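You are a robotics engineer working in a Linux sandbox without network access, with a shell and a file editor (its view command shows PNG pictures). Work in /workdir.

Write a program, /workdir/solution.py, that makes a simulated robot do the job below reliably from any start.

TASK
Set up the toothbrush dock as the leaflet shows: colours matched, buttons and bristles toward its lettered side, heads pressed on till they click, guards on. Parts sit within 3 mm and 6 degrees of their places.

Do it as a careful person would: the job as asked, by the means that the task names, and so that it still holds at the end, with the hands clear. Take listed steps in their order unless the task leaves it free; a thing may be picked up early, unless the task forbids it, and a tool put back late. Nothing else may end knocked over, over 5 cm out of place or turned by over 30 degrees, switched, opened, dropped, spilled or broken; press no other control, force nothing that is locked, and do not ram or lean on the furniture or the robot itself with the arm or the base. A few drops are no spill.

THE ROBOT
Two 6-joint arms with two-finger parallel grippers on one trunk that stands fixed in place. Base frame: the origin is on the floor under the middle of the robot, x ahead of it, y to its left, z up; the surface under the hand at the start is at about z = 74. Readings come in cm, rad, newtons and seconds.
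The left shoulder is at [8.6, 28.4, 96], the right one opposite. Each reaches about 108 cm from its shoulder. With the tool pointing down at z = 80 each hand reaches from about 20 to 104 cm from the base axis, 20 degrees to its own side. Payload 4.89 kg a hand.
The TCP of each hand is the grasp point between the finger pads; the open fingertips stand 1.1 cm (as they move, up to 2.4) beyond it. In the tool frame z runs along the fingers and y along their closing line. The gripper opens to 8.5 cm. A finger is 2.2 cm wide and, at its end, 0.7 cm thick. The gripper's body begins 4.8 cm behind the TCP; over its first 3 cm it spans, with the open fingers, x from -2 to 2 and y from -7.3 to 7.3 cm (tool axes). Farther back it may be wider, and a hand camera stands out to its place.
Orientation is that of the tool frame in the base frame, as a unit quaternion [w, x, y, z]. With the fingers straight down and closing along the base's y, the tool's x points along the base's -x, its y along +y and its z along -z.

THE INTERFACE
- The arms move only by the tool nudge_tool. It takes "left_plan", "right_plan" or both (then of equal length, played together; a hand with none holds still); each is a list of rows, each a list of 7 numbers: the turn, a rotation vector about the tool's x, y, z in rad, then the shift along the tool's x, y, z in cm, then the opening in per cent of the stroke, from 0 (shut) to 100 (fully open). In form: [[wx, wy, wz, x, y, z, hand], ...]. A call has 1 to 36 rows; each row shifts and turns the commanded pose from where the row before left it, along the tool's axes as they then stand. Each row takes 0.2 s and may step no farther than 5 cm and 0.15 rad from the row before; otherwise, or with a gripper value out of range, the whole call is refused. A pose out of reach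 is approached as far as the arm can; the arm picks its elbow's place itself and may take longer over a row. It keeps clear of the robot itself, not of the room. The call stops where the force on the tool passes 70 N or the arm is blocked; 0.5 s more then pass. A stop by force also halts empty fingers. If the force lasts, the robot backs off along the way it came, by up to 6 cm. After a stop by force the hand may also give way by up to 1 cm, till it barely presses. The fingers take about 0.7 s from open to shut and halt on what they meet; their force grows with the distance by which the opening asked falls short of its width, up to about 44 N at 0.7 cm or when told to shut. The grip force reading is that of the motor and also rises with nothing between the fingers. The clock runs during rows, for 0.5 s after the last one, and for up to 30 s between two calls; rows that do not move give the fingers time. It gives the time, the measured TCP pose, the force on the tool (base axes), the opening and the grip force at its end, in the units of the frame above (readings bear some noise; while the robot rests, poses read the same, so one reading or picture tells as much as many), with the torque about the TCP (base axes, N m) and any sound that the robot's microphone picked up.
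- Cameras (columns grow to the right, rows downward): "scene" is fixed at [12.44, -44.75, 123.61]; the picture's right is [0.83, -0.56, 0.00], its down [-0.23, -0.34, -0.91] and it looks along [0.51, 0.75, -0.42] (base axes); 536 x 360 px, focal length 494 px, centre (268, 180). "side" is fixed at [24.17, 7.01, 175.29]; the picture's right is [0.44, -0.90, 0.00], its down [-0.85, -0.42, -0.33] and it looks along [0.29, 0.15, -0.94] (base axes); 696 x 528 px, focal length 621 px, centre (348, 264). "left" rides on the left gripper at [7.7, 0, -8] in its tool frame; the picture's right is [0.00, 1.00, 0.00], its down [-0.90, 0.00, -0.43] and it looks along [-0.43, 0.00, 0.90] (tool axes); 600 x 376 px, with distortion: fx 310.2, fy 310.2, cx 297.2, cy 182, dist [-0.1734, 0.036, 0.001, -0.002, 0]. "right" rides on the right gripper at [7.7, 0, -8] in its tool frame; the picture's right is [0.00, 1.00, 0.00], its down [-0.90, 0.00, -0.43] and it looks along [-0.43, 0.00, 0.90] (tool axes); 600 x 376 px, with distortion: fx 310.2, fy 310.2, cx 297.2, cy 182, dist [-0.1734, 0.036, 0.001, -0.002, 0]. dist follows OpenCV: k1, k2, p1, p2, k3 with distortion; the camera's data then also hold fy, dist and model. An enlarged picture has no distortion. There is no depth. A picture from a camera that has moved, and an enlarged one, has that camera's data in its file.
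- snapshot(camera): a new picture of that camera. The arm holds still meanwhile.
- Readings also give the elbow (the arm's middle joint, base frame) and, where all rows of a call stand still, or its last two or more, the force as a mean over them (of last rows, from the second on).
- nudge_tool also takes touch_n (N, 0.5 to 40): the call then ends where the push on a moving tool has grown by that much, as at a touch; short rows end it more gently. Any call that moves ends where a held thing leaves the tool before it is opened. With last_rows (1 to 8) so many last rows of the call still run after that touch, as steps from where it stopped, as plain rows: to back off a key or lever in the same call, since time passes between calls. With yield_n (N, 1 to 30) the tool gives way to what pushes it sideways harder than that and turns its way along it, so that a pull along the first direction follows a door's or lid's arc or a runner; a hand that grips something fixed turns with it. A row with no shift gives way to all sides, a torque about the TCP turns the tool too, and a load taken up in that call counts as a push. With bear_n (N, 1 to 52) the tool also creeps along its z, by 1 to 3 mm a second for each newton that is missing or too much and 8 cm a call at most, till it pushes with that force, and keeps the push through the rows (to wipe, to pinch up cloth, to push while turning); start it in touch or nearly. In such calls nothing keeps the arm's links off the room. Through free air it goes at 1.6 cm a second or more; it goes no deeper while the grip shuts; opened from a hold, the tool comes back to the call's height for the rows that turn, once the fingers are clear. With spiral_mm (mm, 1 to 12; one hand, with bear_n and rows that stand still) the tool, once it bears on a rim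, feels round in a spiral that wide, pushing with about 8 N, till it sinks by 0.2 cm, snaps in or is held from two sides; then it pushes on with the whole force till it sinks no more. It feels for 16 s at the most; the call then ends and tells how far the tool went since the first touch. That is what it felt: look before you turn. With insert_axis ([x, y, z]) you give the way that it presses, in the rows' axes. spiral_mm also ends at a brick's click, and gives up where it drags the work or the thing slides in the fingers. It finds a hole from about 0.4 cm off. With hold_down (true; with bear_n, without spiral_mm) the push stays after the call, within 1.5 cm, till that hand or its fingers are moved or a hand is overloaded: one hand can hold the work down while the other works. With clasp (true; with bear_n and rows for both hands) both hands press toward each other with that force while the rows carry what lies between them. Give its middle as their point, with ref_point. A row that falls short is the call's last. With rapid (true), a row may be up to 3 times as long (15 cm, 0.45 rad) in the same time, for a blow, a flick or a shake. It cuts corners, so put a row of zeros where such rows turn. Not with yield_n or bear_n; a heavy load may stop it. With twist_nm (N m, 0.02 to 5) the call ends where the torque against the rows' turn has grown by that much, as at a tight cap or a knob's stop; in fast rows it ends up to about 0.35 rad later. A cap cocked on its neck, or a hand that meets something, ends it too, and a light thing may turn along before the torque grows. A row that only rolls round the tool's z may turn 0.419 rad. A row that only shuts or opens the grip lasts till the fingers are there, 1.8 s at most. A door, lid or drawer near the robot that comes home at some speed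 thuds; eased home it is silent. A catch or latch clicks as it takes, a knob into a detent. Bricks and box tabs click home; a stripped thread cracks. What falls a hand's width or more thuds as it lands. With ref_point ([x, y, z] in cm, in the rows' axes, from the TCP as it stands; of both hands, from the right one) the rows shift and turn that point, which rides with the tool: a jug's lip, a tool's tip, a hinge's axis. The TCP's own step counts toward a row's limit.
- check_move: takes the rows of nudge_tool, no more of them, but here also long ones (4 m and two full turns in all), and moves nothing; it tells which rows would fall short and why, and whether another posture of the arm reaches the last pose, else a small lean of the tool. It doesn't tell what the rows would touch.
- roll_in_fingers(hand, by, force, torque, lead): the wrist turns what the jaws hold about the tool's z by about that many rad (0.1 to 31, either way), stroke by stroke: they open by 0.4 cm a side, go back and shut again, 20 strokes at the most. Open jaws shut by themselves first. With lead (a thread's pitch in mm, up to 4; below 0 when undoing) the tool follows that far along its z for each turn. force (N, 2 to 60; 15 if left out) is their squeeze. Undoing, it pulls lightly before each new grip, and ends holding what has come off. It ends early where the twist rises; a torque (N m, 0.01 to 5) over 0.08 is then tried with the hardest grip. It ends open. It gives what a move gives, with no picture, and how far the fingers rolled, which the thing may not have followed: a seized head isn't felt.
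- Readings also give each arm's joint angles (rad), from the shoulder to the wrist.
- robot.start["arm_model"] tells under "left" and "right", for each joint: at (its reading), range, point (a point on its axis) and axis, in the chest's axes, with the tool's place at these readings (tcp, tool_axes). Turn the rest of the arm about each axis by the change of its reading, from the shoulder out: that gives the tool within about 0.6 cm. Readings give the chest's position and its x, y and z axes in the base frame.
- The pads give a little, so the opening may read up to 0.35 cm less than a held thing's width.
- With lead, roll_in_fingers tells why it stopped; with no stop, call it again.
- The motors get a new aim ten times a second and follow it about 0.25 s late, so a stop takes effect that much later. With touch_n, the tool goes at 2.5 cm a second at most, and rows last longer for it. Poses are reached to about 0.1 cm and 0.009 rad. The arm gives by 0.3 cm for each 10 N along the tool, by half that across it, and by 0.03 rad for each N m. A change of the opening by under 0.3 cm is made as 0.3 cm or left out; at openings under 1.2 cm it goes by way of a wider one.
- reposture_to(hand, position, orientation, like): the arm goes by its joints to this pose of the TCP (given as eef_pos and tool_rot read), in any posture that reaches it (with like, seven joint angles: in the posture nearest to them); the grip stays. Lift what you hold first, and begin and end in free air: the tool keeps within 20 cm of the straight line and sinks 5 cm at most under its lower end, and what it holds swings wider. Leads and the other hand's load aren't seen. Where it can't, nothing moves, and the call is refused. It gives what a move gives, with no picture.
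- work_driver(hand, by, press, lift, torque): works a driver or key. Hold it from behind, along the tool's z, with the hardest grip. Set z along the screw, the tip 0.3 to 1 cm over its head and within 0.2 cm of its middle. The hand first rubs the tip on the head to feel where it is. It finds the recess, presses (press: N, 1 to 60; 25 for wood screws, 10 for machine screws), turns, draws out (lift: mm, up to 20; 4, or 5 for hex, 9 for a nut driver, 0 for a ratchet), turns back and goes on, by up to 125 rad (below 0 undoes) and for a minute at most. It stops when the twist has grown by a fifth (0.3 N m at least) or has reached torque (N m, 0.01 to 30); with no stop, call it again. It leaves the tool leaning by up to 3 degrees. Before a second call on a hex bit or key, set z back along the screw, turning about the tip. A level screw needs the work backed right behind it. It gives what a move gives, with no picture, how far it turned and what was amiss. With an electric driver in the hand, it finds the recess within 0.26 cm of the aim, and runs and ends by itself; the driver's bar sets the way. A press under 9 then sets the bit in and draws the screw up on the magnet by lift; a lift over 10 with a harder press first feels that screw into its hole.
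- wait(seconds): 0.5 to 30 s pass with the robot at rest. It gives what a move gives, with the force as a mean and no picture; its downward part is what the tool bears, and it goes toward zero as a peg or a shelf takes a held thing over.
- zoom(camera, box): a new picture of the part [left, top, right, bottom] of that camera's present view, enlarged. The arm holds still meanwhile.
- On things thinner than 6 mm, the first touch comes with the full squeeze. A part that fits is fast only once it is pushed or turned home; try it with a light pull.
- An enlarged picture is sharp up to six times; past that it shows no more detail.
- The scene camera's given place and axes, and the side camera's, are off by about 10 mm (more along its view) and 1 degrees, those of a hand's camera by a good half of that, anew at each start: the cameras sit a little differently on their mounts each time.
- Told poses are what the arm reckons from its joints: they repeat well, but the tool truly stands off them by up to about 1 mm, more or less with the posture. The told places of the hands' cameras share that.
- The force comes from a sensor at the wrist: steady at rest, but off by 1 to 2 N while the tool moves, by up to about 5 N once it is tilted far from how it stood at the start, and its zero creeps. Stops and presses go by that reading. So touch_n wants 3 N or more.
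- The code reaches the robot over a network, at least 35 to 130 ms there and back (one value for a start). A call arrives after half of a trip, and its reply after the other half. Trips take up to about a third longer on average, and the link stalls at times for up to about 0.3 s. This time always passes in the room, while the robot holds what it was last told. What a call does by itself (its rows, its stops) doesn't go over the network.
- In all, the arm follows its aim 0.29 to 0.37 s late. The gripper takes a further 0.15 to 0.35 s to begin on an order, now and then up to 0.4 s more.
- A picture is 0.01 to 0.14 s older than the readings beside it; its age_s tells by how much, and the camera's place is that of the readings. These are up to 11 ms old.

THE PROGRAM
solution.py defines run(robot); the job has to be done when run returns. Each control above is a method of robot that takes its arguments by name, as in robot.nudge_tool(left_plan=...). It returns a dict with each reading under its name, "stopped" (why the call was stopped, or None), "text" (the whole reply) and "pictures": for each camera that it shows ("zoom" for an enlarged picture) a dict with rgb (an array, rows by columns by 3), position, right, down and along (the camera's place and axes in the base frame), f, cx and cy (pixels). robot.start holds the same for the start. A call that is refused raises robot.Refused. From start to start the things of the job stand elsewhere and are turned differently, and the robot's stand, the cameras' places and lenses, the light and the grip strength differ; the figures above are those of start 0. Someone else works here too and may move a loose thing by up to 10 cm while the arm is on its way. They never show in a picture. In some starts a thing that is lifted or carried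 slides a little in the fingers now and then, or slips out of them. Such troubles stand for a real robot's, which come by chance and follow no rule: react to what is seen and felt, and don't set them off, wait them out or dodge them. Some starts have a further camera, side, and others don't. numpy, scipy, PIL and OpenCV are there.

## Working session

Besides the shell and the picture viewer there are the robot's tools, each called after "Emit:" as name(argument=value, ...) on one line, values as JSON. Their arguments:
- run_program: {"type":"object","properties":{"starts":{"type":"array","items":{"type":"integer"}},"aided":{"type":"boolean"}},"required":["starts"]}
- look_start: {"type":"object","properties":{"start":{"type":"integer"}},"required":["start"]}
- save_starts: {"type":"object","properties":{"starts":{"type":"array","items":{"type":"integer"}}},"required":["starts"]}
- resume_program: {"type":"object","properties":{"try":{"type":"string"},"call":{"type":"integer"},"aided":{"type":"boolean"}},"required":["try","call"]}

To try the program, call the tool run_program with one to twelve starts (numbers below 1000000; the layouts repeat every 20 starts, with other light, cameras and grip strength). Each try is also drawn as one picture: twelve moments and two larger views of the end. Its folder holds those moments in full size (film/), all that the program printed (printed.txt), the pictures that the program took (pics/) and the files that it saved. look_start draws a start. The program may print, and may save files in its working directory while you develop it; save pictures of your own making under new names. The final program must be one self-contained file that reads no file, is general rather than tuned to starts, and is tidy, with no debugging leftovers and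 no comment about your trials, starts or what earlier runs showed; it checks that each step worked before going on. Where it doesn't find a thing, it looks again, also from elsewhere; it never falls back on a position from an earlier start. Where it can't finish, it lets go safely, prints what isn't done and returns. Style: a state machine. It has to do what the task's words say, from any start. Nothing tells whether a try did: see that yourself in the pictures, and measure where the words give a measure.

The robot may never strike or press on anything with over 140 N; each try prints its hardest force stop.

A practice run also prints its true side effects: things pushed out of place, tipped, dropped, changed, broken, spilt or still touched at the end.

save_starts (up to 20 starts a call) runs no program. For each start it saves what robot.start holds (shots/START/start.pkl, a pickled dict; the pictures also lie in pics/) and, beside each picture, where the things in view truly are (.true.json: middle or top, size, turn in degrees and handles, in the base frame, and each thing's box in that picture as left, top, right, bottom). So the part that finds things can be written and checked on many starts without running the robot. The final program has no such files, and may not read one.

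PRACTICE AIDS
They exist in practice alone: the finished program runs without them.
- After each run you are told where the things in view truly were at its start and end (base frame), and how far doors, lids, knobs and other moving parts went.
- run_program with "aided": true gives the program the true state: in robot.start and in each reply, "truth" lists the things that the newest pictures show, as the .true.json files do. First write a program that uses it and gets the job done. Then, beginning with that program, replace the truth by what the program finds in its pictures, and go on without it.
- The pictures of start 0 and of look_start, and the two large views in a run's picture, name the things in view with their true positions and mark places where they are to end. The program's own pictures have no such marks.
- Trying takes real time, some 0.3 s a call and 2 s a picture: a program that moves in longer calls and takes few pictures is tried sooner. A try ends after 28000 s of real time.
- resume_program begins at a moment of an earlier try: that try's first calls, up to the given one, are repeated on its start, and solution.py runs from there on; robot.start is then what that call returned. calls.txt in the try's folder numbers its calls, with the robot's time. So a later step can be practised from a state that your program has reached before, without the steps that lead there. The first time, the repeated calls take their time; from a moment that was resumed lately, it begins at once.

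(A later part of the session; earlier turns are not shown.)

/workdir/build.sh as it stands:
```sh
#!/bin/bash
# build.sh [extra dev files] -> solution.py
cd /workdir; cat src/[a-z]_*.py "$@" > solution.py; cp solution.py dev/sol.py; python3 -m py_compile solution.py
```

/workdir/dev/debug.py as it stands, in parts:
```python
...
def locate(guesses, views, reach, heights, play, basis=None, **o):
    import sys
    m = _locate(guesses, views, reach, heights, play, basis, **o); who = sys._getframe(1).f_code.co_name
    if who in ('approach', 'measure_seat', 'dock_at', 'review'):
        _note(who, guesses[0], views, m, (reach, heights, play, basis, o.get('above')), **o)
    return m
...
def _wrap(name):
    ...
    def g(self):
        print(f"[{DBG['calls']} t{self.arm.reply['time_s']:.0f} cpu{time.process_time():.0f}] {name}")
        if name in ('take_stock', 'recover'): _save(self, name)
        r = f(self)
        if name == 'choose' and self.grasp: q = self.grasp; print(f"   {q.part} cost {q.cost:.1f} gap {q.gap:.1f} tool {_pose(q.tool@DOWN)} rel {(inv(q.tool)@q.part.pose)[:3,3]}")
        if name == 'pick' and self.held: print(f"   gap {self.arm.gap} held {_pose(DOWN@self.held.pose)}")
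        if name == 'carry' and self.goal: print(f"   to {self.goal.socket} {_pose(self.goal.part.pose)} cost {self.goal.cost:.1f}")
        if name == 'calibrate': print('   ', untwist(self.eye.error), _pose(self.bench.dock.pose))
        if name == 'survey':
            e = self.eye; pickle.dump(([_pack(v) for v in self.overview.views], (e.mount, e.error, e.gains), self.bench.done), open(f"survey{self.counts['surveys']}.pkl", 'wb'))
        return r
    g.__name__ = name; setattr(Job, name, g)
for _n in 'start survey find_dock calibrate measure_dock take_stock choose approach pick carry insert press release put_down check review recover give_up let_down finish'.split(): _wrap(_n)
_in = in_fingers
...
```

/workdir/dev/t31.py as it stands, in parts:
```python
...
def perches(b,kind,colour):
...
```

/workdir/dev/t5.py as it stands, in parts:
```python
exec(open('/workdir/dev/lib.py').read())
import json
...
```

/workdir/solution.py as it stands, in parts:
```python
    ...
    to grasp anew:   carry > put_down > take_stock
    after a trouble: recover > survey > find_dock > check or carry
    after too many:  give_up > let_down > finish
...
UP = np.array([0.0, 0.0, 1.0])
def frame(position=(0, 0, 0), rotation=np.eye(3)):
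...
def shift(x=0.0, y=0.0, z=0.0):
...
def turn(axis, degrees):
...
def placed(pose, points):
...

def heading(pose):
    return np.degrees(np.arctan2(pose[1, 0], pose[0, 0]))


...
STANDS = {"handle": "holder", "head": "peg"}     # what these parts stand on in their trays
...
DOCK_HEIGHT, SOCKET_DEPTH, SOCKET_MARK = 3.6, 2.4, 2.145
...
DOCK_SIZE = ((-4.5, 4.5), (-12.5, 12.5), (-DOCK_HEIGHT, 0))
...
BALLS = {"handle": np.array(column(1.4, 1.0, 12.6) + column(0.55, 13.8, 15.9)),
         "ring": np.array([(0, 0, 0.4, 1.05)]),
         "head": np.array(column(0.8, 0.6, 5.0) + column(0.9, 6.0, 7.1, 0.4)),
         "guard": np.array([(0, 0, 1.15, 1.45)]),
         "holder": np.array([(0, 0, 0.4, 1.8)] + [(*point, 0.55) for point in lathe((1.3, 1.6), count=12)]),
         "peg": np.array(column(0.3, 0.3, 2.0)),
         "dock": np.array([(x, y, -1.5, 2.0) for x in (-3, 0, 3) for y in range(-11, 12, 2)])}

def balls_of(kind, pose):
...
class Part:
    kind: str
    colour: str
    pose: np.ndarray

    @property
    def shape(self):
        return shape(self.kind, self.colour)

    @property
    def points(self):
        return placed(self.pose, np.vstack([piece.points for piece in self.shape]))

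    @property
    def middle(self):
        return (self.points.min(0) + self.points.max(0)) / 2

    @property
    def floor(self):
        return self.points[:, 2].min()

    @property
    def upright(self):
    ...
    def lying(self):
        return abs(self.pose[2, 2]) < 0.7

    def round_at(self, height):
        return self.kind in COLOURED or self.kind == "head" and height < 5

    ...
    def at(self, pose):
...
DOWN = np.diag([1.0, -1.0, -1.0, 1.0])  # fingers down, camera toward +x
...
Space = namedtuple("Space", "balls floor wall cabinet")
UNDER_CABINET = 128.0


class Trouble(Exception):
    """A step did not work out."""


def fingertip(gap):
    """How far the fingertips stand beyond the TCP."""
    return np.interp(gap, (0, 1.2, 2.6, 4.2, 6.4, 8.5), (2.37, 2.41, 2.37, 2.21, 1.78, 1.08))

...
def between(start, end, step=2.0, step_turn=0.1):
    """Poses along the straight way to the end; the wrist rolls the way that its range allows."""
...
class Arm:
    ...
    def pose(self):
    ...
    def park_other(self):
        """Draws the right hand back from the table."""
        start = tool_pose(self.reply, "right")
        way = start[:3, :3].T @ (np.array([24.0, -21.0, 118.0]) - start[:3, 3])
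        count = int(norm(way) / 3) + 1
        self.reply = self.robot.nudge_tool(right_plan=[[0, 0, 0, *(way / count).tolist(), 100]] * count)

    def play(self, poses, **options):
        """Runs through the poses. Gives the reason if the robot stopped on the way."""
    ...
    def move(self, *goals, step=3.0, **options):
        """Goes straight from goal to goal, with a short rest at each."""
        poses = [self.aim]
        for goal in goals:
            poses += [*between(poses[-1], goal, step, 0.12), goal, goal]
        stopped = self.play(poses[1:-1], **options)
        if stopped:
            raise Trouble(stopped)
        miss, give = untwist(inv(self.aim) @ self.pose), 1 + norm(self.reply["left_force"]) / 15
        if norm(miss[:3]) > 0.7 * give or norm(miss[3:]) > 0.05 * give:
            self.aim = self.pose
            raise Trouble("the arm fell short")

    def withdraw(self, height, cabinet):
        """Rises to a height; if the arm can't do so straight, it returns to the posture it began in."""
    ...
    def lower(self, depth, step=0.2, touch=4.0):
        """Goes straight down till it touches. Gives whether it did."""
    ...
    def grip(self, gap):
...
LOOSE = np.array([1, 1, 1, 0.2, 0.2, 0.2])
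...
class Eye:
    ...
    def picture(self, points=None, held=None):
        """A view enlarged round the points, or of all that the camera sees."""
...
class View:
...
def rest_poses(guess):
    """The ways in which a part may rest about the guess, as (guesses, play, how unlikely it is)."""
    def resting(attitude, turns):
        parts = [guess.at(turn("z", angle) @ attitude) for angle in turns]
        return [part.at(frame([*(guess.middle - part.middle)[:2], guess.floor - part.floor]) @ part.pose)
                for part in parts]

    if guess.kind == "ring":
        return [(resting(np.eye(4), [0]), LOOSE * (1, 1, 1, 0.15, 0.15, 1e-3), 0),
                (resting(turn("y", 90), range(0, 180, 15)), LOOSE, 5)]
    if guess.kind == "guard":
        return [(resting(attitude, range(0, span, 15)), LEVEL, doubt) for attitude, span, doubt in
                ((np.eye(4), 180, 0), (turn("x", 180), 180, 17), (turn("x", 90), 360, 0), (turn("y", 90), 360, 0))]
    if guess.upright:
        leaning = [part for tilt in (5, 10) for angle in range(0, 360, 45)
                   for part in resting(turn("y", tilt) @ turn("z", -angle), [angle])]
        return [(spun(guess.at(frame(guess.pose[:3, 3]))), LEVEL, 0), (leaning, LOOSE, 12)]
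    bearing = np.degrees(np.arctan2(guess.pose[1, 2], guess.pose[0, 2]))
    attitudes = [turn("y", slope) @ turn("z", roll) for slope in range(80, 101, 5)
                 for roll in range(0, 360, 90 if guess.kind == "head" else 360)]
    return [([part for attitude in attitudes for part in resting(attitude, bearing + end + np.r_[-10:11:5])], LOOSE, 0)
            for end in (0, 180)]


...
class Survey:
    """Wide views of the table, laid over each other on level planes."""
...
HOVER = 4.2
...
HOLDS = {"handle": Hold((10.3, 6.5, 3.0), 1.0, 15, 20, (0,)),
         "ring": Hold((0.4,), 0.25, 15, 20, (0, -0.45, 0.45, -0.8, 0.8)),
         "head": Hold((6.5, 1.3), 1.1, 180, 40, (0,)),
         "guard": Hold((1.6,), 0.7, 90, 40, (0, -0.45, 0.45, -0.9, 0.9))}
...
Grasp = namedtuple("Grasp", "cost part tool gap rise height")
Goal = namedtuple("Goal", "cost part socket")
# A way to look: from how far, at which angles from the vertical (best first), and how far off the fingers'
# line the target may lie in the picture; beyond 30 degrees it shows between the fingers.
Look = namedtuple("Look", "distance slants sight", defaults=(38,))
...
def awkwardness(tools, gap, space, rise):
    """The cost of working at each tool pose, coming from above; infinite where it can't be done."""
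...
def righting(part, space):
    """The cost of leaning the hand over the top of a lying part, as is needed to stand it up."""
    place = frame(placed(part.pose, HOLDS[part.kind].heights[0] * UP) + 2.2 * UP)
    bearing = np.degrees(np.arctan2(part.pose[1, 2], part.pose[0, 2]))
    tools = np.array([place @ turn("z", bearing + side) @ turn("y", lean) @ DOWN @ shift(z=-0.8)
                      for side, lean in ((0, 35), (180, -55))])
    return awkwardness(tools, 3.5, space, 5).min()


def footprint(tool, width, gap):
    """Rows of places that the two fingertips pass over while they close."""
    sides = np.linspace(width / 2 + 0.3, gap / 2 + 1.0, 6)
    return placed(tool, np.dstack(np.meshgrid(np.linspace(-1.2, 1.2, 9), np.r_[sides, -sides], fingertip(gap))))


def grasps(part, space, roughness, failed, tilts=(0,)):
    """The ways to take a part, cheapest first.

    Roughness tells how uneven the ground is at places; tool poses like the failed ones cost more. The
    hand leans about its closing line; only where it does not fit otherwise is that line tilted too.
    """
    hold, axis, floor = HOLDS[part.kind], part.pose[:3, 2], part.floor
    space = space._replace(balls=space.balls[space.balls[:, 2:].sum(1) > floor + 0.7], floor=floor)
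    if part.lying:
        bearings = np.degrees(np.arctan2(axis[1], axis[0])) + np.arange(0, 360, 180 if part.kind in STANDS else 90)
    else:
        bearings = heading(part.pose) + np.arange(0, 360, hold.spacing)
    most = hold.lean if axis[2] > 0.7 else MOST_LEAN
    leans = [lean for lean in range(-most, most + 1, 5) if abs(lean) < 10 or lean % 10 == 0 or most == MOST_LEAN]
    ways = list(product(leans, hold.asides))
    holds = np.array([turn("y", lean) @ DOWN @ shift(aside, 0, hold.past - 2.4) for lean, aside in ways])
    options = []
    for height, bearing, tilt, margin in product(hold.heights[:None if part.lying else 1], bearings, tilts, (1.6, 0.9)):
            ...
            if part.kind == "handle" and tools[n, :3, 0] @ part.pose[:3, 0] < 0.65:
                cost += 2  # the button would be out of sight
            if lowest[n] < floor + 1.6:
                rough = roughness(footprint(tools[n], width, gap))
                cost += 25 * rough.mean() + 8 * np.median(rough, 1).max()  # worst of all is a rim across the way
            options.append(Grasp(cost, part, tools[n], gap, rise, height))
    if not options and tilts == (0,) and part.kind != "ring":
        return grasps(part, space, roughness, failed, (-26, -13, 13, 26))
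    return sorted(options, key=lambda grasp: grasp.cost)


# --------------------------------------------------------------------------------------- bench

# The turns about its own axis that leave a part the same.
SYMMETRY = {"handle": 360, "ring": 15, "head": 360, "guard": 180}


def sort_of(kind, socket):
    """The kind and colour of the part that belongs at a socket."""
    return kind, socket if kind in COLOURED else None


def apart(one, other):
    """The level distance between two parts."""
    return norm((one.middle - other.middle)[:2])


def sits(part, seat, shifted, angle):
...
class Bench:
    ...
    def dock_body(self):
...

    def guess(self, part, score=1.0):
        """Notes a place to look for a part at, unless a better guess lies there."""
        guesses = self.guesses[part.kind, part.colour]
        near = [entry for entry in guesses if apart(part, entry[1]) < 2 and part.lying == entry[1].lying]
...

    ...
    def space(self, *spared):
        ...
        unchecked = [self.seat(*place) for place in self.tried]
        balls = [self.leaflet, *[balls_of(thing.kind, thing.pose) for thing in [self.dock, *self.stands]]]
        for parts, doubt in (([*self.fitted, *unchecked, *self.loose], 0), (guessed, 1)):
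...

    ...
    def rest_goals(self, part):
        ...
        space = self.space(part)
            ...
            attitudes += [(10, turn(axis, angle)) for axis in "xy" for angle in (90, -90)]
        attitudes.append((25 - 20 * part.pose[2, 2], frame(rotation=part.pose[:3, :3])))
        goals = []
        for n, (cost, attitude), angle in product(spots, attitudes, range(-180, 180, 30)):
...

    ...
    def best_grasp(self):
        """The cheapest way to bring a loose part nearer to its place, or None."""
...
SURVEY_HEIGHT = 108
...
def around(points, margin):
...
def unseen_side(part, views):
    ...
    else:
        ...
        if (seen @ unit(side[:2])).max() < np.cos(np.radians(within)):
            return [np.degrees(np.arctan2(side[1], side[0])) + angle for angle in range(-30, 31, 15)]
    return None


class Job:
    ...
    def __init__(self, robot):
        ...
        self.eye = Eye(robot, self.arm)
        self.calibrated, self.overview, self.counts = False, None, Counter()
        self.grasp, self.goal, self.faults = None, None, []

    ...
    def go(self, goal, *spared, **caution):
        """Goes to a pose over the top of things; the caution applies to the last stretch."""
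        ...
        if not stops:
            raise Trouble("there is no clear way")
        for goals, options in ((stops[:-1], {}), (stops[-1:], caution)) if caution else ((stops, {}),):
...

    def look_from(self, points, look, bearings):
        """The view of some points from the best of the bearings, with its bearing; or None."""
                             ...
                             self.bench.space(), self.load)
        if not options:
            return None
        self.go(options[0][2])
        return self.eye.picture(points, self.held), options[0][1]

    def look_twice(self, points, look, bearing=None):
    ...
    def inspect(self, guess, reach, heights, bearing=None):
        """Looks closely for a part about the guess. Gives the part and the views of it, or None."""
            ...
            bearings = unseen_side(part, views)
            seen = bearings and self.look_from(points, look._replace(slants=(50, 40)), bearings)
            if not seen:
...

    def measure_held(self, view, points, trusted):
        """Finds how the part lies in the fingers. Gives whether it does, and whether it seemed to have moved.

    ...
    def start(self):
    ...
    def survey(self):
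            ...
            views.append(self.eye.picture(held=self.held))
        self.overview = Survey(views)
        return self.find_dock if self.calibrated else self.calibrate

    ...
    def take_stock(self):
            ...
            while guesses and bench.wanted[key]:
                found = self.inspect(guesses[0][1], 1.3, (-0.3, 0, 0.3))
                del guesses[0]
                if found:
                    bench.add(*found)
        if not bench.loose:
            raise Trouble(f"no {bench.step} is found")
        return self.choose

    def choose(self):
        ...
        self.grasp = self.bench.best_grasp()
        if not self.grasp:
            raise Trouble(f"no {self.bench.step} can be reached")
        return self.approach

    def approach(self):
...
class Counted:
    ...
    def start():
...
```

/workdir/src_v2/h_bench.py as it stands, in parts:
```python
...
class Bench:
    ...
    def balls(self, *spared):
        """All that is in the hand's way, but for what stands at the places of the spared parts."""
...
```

```bash
cd /workdir; cat dev/ed.py; python3 - <<'E'
exec(open('/workdir/dev/ed.py').read())
import os; os.chdir('/workdir')
A,B,D,V,F,G,H,I=[f'/workdir/src/{n}.py' for n in 'a_geometry b_shapes d_arm e_vision f_survey g_plan h_bench i_job'.split()]
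def sub(f,a,b):
    s=open(f).read(); assert s.count(a)==1,(f,a,s.count(a)); open(f,'w').write(s.replace(a,b))
sub(A,"""    after a trouble: recover""","""    if none is seen: take_stock > search_dock > take_stock
    if none is free: choose > reconsider > approach, or dislodge > take_stock
    after a trouble: recover""")
sub(B,"""np.array([(x, y, -1.5, 2.0) for x in (-3, 0, 3) for y in range(-11, 12, 2)])}""",
"""np.array(list(product(np.linspace(-3.6, 3.6, 5), np.linspace(-11.6, 11.6, 16), (-0.8, -2.4), [1])))}""")
sub(B,"return abs(self.pose[2, 2]) < 0.7","return abs(self.pose[2, 2]) < 0.9")
sub(B,"""    def round_at(""","""    @property
    def bearing(self):
        \"\"\"The level direction in which its axis points.\"\"\"
        return bearing_of(self.pose[:3, 2])

    @property
    def tilt(self):
        return np.degrees(np.arccos(np.clip(self.pose[2, 2], -1, 1)))

    def round_at(""")
sub(A,"""def heading(pose):
    return np.degrees(np.arctan2(pose[1, 0], pose[0, 0]))
""","""def bearing_of(vector):
    return np.degrees(np.arctan2(vector[1], vector[0]))


def heading(pose):
    return bearing_of(pose[:3, 0])
""")
sub(D,"""UNDER_CABINET = 128.0
""","""UNDER_CABINET = 128.0
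PARKED = np.array([24.0, -21.0, 118.0])  # where the right hand waits
PARKED_BALLS = np.array([(*PARKED + height * UP, 8.0) for height in (3, 11, 19, 27)])
""")
sub(D,'''    """A step did not work out."""
''','''    """A step did not work out."""


class OutOfReach(Trouble):
    """The arm can't get to a pose."""
''')
sub(D,"(np.array([24.0, -21.0, 118.0]) - start[:3, 3])","(PARKED - start[:3, 3])")
sub(D,'raise Trouble("the arm fell short")','raise OutOfReach("the arm fell short")')
sub(V,"""    bearing = np.degrees(np.arctan2(guess.pose[1, 2], guess.pose[0, 2]))
    attitudes = [turn("y", slope) @ turn("z", roll) for slope in range(80, 101, 5)
                 for roll in range(0, 360, 90 if guess.kind == "head" else 360)]
    return [([part for attitude in attitudes for part in resting(attitude, bearing + end + np.r_[-10:11:5])], LOOSE, 0)
            for end in (0, 180)]
""","""    changes, rolls = np.r_[-10:11:5], range(0, 360, 90 if guess.kind == "head" else 360)
    return [([part for change, roll in product(changes, rolls)
              for part in resting(turn("y", tilt + change) @ turn("z", roll), bearing + changes)], LOOSE, 0)
            for bearing, tilt in ((guess.bearing, guess.tilt), (guess.bearing + 180, 180 - guess.tilt))]
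""")
sub(G,"""    bearing = np.degrees(np.arctan2(part.pose[1, 2], part.pose[0, 2]))
    tools = np.array([place @ turn("z", bearing + side)""","""    tools = np.array([place @ turn("z", part.bearing + side)""")
sub(G,"bearings = np.degrees(np.arctan2(axis[1], axis[0])) + np.arange(","bearings = part.bearing + np.arange(")
sub(G,"""Goal = namedtuple("Goal", "cost part socket")
""","""Goal = namedtuple("Goal", "cost part socket")
Drag = namedtuple("Drag", "cost part tool way")
""")
sub(G,"""def footprint(""","""def above_floor(space, part):
    \"\"\"The space without what a part rests on.\"\"\"
    return space._replace(balls=space.balls[space.balls[:, 2:].sum(1) > part.floor + 0.7], floor=part.floor)


def footprint(""")
sub(G,"""    hold, axis, floor = HOLDS[part.kind], part.pose[:3, 2], part.floor
    space = space._replace(balls=space.balls[space.balls[:, 2:].sum(1) > floor + 0.7], floor=floor)
""","""    hold, axis, floor, space = HOLDS[part.kind], part.pose[:3, 2], part.floor, above_floor(space, part)
""")
sub(G,"""    return sorted(options, key=lambda grasp: grasp.cost)
""","""    return sorted(options, key=lambda grasp: grasp.cost)


def drags(part, space):
    \"\"\"The ways to set the shut fingertips on top of a part and draw it toward free space.\"\"\"
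    space, options = above_floor(space, part), []
    ways = list(product((0, 15, 30), (0, 180), (0, 0.4, 0.8)))
    holds = np.array([shift(aside) @ turn("y", lean) @ turn("z", roll) @ DOWN @ shift(z=-fingertip(0))
                      for lean, roll, aside in ways])
    for height, bearing in product(HOLDS[part.kind].heights[:None if part.lying else 1], range(0, 360, 15)):
        top, way = placed(part.pose, height * UP), placed(turn("z", bearing), (3.0, 0, 0))
        top[2] = top[2] + BALLS[part.kind][0, 3] if part.lying else part.points[:, 2].max()
        tools = frame(top) @ turn("z", bearing) @ holds
        room = (norm(space.balls[:, :3] - top - way, axis=1) - space.balls[:, 3]).min()
        costs = awkwardness(tools, 0, space, HOVER) + awkwardness(frame(way) @ tools, 0, space, HOVER)
        options += [Drag(cost + 6 * aside - 8 * min(room, 4), part, tool, way)
                    for cost, tool, (_, _, aside) in zip(costs, tools, ways) if cost < np.inf]
    return options
""")
sub(H,"balls = [self.leaflet, *[balls_of(","balls = [PARKED_BALLS, self.leaflet, *[balls_of(")
sub(H,"""    def guess(self, part, score=1.0):""","""    def perches(self, kind, colour):
        \"\"\"Groups of guesses for a part on or right by the dock: standing, lying, and leaning on its edge.\"\"\"
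        part, radius = Part(kind, colour, np.eye(4)), BALLS[kind][0, 3]
        length, (_, half_width), (_, half_length) = part.points[:, 2].max(), *DOCK_SIZE[:2]
        edges = [turn("z", side) @ shift(half_width, y) for side in (0, 180) for y in range(-10, 11, 5)]
        edges += [turn("z", side) @ shift(half_length, y) for side in (90, 270) for y in (-2, 2)]
        spots = [edge @ spot for edge in edges for spot in (shift(-2), shift(2, 0, -DOCK_HEIGHT))]
        groups = [[spot @ shift(y=y) @ turn("z", angle) for spot in spots for y in (-1.2, 1.2) for angle in (0, 45)]]
        if kind in STANDS:
            groups.append([spot @ shift(z=radius) @ turn("z", angle) @ turn("y", 90) @ shift(z=-length / 2)
                           for spot in spots for angle in range(0, 360, 10)])
            props = [shift(DOCK_HEIGHT / np.tan(slope) + radius * np.tan(slope / 2), 0,
                           radius * np.cos(slope) - DOCK_HEIGHT) @ turn("y", np.degrees(slope) - 90)
                     for slope in np.arcsin(DOCK_HEIGHT / length) + np.radians(range(-5, 46, 10))]
            groups.append([edge @ turn("z", swing) @ prop @ end for edge, swing, prop, end in
                           product(edges, range(-60, 61, 10), props, (np.eye(4), shift(z=length) @ turn("x", 180)))])
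        return [[part.at(self.dock.pose @ pose) for pose in group] for group in groups]

    def open_side(self, part):
        \"\"\"The bearing from which the dock hides nothing of a part that is close to it; else None.\"\"\"
        x, y, _ = placed(inv(self.dock.pose), part.middle)
        return heading(self.dock.pose) + 180 * (x < 0) if abs(x) < 8 and abs(y) < 13 else None

    def guess(self, part, score=1.0):""")
sub(H,"""        attitudes.append((25 - 20 * part.pose[2, 2], frame(rotation=part.pose[:3, :3])))
""","""        levelled = turn("y", (90 - part.tilt) * part.lying) @ turn("z", -part.bearing * part.lying)
        attitudes.append((25 - 20 * part.pose[2, 2], levelled @ frame(rotation=part.pose[:3, :3])))
""")
sub(I,"return [np.degrees(np.arctan2(side[1], side[0])) + angle for angle in range(-30, 31, 15)]","return bearing_of(side) + np.r_[-30:31:15]")
sub(I,"seen = bearings and self.look_from(","seen = bearings is not None and self.look_from(")
sub(I,'raise Trouble("there is no clear way")','raise OutOfReach("there is no clear way")')
sub(I,"""        if not options:
            return None
        self.go(options[0][2])
        return self.eye.picture(points, self.held), options[0][1]
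""","""        for _, bearing, pose in options[:3]:
            try:
                self.go(pose)
                return self.eye.picture(points, self.held), bearing
            except OutOfReach:
                self.arm.withdraw(SURVEY_HEIGHT, self.bench.cabinet)
        return None
""")
sub(I,"self.calibrated, self.overview, self.counts = False, None, Counter()","self.calibrated, self.dock_searched, self.overview, self.counts = False, False, None, Counter()")
sub(I,"        self.overview = Survey(views)\n","        self.overview, self.dock_searched = Survey(views), False\n")
sub(I,"""                found = self.inspect(guesses[0][1], 1.3, (-0.3, 0, 0.3))
""","""                found = self.verify(guesses[0][1])
""")
sub(I,"""    def measure_held(""","""    def verify(self, guess):
        \"\"\"Inspects a guess for a loose part.\"\"\"
        return self.inspect(guess, 1.3, (-0.3, 0, 0.3), self.bench.open_side(guess))

    def measure_held(""")
sub(I,"""        if not bench.loose:
            raise Trouble(f"no {bench.step} is found")
        return self.choose
""","""        if not bench.loose and self.dock_searched:
            raise Trouble(f"no {bench.step} is found")
        return self.choose if bench.loose else self.search_dock

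    def search_dock(self):
        \"\"\"Looks on and round the dock from both sides, since the survey shows little of what has fallen there.\"\"\"
        bench, self.dock_searched = self.bench, True
        points = around(bench.dock_body.points, 4)
        looks = [self.look_from(points, Look(30, (45, 35, 55), 20), heading(bench.dock.pose) + side + np.r_[0, -20, 20])
                 for side in (-30, 30, 150, 210)]
        views = [seen[0] for seen in looks if seen]
        for key in [key for key in bench.wanted if key[0] == bench.step and views]:
            for guesses in bench.perches(*key):
                match = locate(guesses, views, 2.6, (0,), LOOSE, others=[bench.dock_body, *bench.fitted])
                if match.evidence > 0:
                    bench.guess(match.part, match.evidence / 300)
        return self.take_stock
""")
sub(I,"""        if not self.grasp:
            raise Trouble(f"no {self.bench.step} can be reached")
        return self.approach
""","""        return self.approach if self.grasp else self.reconsider

    def reconsider(self):
        \"\"\"Looks at what is only guessed to be near the loose parts: it may be all that keeps the hand from them.\"\"\"
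        bench = self.bench
        for guesses in list(bench.guesses.values()):
            guesses[:] = [(score, guess) for score, guess in guesses
                          if all(apart(guess, part) > 10 for part in bench.loose) or self.verify(guess)]
        self.grasp = bench.best_grasp()
        return self.approach if self.grasp else self.dislodge

    def dislodge(self):
        \"\"\"Draws a part that can't be grasped where it is toward free space, under the shut fingertips.\"\"\"
        bench, arm = self.bench, self.arm
        options = [drag for part in bench.loose for drag in drags(part, bench.space(part))]
        if not options:
            raise Trouble(f"no {bench.step} can be reached")
        _, part, tool, way = min(options, key=lambda drag: drag.cost)
        arm.grip(0)
        self.go(shift(z=HOVER) @ tool, part, touch_n=8)
        touched = arm.lower(HOVER + 1.2) and arm.pose[2, 3] < tool[2, 3] + 0.8
        if touched:
            arm.play([shift(z=-0.1) @ pose for pose in between(arm.aim, frame(way) @ arm.aim, 0.3)], touch_n=20)
        arm.move(shift(z=HOVER) @ arm.aim, step=1)
        if not touched:
            raise Trouble(f"the fingertips did not come down on the {part}")
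        arm.grip(3)
        del bench.loose[part]
        bench.guess(part.at(frame(way / 2) @ part.pose))
        self.dock_searched = False
        return self.take_stock
""")
sub('/workdir/dev/debug.py',"take_stock choose approach","take_stock search_dock reconsider dislodge choose approach")
sub('/workdir/dev/debug.py',"'dock_at', 'review')","'dock_at', 'review', 'search_dock')")
sub('/workdir/dev/debug.py',"        if name == 'choose' and self.grasp","        if name in ('choose', 'reconsider') and self.grasp")
E
./build.sh; awk 'length>120{print FILENAME": "FNR}' src/*.py; python3 -m pyflakes solution.py 2>/dev/null; cat dev/t5.py | head -40
```

```text
def sub(f,a,b):
    f='/workdir/'+f; s=open(f).read(); assert s.count(a)==1,(f,a,s.count(a)); open(f,'w').write(s.replace(a,b))
def cut(f,a,b,new):
    f='/workdir/'+f; s=open(f).read(); i=s.index(a); j=s.index(b,i) if b else len(s); open(f,'w').write(s[:i]+new+s[j:])
exec(open('/workdir/dev/lib.py').read())
import json
def layout(s):
    th={}
    for f in glob.glob(f'/workdir/shots/{s}/pics/*.true.json'):
        for t in json.load(open(f))['things']: th[(t['name'],tuple(t['centre']))]=t
    parts=truth_parts(th.values())
    heads=sorted([p for p in parts if p.kind=='head'],key=lambda p:-p.pose[1,3])
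    parts.append(heads[-1].at(frame(heads[-1].pose[:3,3]-heads[-2].pose[:3,3])@heads[-1].pose)); parts[-1].tilt=0
    return parts
def mix(parts,rng,W):
    d=[p for p in parts if p.kind=='dock'][0]; o=d.pose.copy(); B=np.vstack([balls_of(p.kind,p.pose) for p in parts if p is not d])
    while True:
        d.pose=shift(*rng.uniform(-4,4,2))@o@turn('z',rng.uniform(0,360)); Q=balls_of('dock',d.pose)
        if (norm(Q[:,None,:2]-B[:,:2],axis=2)-Q[:,3:]-B[:,3]).min()>2.5: break
    x=np.clip(o[0,3]+rng.uniform(-5,5),51,73)-o[0,3]; y=np.clip(W+rng.uniform(-5,5),-52,-35)-W
    for p in parts: p.pose=shift(x,y)@p.pose; p.centre=np.array(getattr(p,'centre',(0,0,0)))+(x,y,0)
    return W+y,o[0,3]+x+21
drop=sys.argv[1]=='drop'
for s in map(int,sys.argv[2:]) if len(sys.argv)>2 else range(20):
    rng=np.random.default_rng(s); parts=layout(s%20); W0={5:-51,18:-51,0:-36,19:-36,1:-46,14:-46,8:-46,11:-46,15:-46,6:-46}.get(s%20,-41); W0,CAB=mix(parts,rng,W0) if s>=20 else (W0,None); b=Bench(); b.dock=[p for p in parts if p.kind=='dock'][0]; D=b.dock.pose[:3,3]; b.cabinet=CAB or D[0]+21; b.wall=W0; at=shift(63,-5,108)@turn('z',180)@DOWN
    b.leaflet=np.array([(D[0]+22+.4*z,D[1]+y,74+z,2) for y in range(-18,19,3) for z in np.arange(1,28,2.5)])
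    free=(GRID[...,0]>D[0]-12)&(GRID[...,0]<D[0]+21)&(GRID[...,1]>D[1]-50)&(GRID[...,1]<D[1]+60)
    for k in ('handle','head'):
        c=np.mean([p.middle for p in parts if p.kind==k],0)-(6,0,0); free&=~(abs(GRID-c[:2])<(10,12)).all(2)
    b.bare=cv2.distanceTransform(free.astype('u1'),cv2.DIST_L2,5)*CELL
    b.roughness=lambda p:(lambda q:np.zeros(q.shape[:2]))
    for p in parts:
        if p.kind!='dock': b.guess(p)
    out=[];t=time.time()
    for kind in STEPS:
        mine=[p for p in parts if p.kind==kind]
        for p in mine:
            if p.tilt: p.pose=shift(*p.centre)@turn('z',heading(p.pose))@turn('yx'[s%2],90)@shift(z=-1.17); p.pose[2,3]+=74.6-p.floor
            b.add(p,[])
        b.guesses[kind,None]=[]
        if drop:
            p=mine[rng.integers(4)]; del b.loose[p]; B=b.space(p).balls; o=p.middle
            while True:
                att=turn('z',rng.uniform(0,360))@turn('y',rng.choice([90,90,180]) if kind=='guard' else 90)@turn('z',90*rng.integers(4))
```

```bash
cd /workdir; sed -i 's/\.tilt\b/.ttilt/g' dev/collect.py dev/t5.py; python3 - <<'E'
exec(open('/workdir/dev/ed.py').read())
sub('src/h_bench.py',"""levelled = turn("y", (90 - part.tilt) * part.lying) @ turn("z", -part.bearing * part.lying)""","""levelled = turn("z", part.bearing) @ turn("y", (90 - part.tilt) * part.lying) @ turn("z", -part.bearing)""")
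E
cat > dev/lab3.py <<'E'


def HOOK(job):
    globals()['MOST_TROUBLES'] = 5
    stock0 = job.take_stock; kind = job.bench.step
    def take_stock(): return job.finish if job.bench.step != kind else stock0()
    job.take_stock = take_stock
E
./build.sh dev/debug.py dev/resume.py dev/lab3.py; (timeout 550 python3 dev/t5.py no 0 3 5 7 12 18 25 31 2>&1 | cut -c1-200)
```

```text
0 ha2/L-5 gu2/L-5 gu2/L-5 30
3 ha2/L5 gu1/L-5 31
5 ha2/L5 he3/L-10 he32/L30>up gu2/L-10 gu4/L10 29
7 ha2/L-5 he2/L5 he2/L10 gu3/L-5 30
12 ha2/L-5 gu1/L-5 30
18 ha2/L-5 29
25 ha2/L-5 he3/L-10 gu3/L5 33
31 ha2/L-5 he2/L5 33
```

Emit:
resume_program(try="025_start101", call=540, aided=true)

```text
start 101: the program ran to its end; ended at 1395 s after 87 calls; force stops 0; side effects: none; picture: runs/031_start101/film.png
truly, at the start (base frame, cm): toothbrush dock middle [54.1, 24.0, 75.8], turned -180.0 degrees; blue toothbrush handle middle [62.8, 39.7, 82.7], turned -90.0 degrees; blue marker ring middle [52.4, 44.4, 75.0], turned -69.0 degrees; bristle guard middle [54.6, -24.9, 75.7], turned 50.0 degrees; green toothbrush handle middle [62.8, 50.9, 82.7], turned -90.0 degrees; green marker ring middle [58.6, 39.8, 75.0], turned -85.0 degrees; bristle guard middle [53.0, -6.1, 75.7], turned -127.0 degrees; orange toothbrush handle middle [62.8, 34.1, 82.7], turned -90.0 degrees; orange marker ring middle [57.2, 60.9, 74.4], turned -65.0 degrees; bristle guard middle [50.1, -21.4, 75.7], turned 165.0 degrees; purple toothbrush handle middle [62.8, 45.3, 82.7], turned -90.0 degrees; purple marker ring middle [50.4, 38.3, 75.0], turned 175.0 degrees; bristle guard middle [51.1, -10.0, 75.7], turned 162.0 degrees; brush head middle [64.2, -7.2, 78.4], turned -96.0 degrees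; brush head middle [63.6, -12.5, 78.4], turned -96.0 degrees; brush head middle [63.1, -17.9, 78.4], turned -96.0 degrees
truly, at the end (base frame, cm): toothbrush dock middle [54.1, 24.0, 75.8], turned -180.0 degrees; blue toothbrush handle middle [63.1, 24.1, 83.3], turned 179.0 degrees; blue marker ring middle [63.1, 24.1, 89.1], turned -70.0 degrees; bristle guard middle [54.6, -24.9, 75.7], turned 50.0 degrees; green toothbrush handle middle [57.1, 24.0, 83.3], turned 180.0 degrees; green marker ring middle [57.1, 24.0, 89.1], turned -85.0 degrees; bristle guard middle [53.0, -6.1, 75.7], turned -127.0 degrees; orange toothbrush handle middle [51.0, 24.0, 83.3], turned 179.0 degrees; orange marker ring middle [51.1, 24.0, 89.1], turned -80.0 degrees; bristle guard middle [50.1, -21.4, 75.7], turned 165.0 degrees; purple toothbrush handle middle [45.0, 23.9, 83.3], turned 180.0 degrees; purple marker ring middle [45.1, 23.9, 89.1], turned 175.0 degrees; bristle guard middle [51.1, -10.0, 75.7], turned 162.0 degrees; brush head middle [45.0, 24.1, 93.3], turned 180.0 degrees; brush head middle [51.0, 24.2, 93.3], turned -180.0 degrees; brush head middle [57.2, 19.0, 77.1], turned -164.0 degrees
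```

```bash
cd /workdir && ls runs | tail -8 && tail -60 runs/031_start101/log.txt; echo ----; tail -40 runs/031_start101/printed.txt
```

```text
026_start45
026_start46
026_start47
027_start101
028_start43
029_start46
030_start47
031_start101
state /workdir/dev/states/025_start101_540.pkl 1267.2
[1 t1267 cpu0] survey
[18 t1292 cpu1] find_dock
find_dock: all the input array dimensions except for the concatenation axis must match exactly, but along dimension 1, the array at index 0 has size 4 and the array at index 1 has size 1
[18 t1292 cpu2] recover
[18 t1292 cpu2] survey
[35 t1317 cpu2] find_dock
find_dock: all the input array dimensions except for the concatenation axis must match exactly, but along dimension 1, the array at index 0 has size 4 and the array at index 1 has size 1
[35 t1317 cpu4] recover
[35 t1317 cpu4] survey
[52 t1341 cpu4] find_dock
find_dock: all the input array dimensions except for the concatenation axis must match exactly, but along dimension 1, the array at index 0 has size 4 and the array at index 1 has size 1
[52 t1341 cpu6] recover
[52 t1341 cpu6] survey
[69 t1365 cpu6] find_dock
find_dock: all the input array dimensions except for the concatenation axis must match exactly, but along dimension 1, the array at index 0 has size 4 and the array at index 1 has size 1
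[69 t1365 cpu8] recover
[69 t1365 cpu8] survey
[86 t1392 cpu8] find_dock
find_dock: all the input array dimensions except for the concatenation axis must match exactly, but along dimension 1, the array at index 0 has size 4 and the array at index 1 has size 1
[86 t1392 cpu10] recover
[86 t1392 cpu10] give_up
[86 t1392 cpu10] let_down
[86 t1392 cpu10] finish
Not done: the guard at the blue socket is not in its place.
Not done: the guard at the green socket is not in its place.
Not done: the guard at the orange socket is not in its place.
Not done: the guard at the purple socket is not in its place.
Not done: the head at the green socket is not in its place.
----
```

```bash
cd /workdir; wc -l src/* dev/*.py; cat build.sh
```

```text
    82 src/a_geometry.py
   154 src/b_shapes.py
   215 src/d_arm.py
   403 src/e_vision.py
   156 src/f_survey.py
   150 src/g_plan.py
   234 src/h_bench.py
   500 src/i_job.py
    45 dev/base.py
    42 dev/cal.py
    26 dev/col.py
    46 dev/collect.py
    80 dev/debug.py
    62 dev/dims.py
    43 dev/e1.py
    35 dev/e2.py
    34 dev/e3.py
    55 dev/e4.py
     7 dev/e5.py
    27 dev/e6.py
    43 dev/e7.py
     4 dev/ed.py
    19 dev/inject.py
    43 dev/lab1.py
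    15 dev/lab2.py
     7 dev/lab3.py
    47 dev/lib.py
    11 dev/mkstate.py
    20 dev/ortho.py
    18 dev/resume.py
    11 dev/s.py
  1999 dev/sol.py
    18 dev/stats.py
    17 dev/t1.py
    10 dev/t10.py
     6 dev/t11.py
    11 dev/t12.py
    11 dev/t13.py
    13 dev/t14.py
     5 dev/t15.py
    14 dev/t16.py
    14 dev/t17.py
     7 dev/t18.py
    16 dev/t19.py
     7 dev/t2.py
    23 dev/t20.py
    10 dev/t21.py
     9 dev/t22.py
     9 dev/t23.py
    20 dev/t24.py
    15 dev/t25.py
    21 dev/t3.py
    38 dev/t30.py
    20 dev/t31.py
    10 dev/t4.py
    59 dev/t5.py
    12 dev/t6.py
     5 dev/t7.py
    18 dev/t8.py
    32 dev/t9.py
    16 dev/x1.py
  5099 total
#!/bin/bash
# build.sh [extra dev files] -> solution.py
cd /workdir; cat src/[a-z]_*.py "$@" > solution.py; cp solution.py dev/sol.py; python3 -m py_compile solution.py
```

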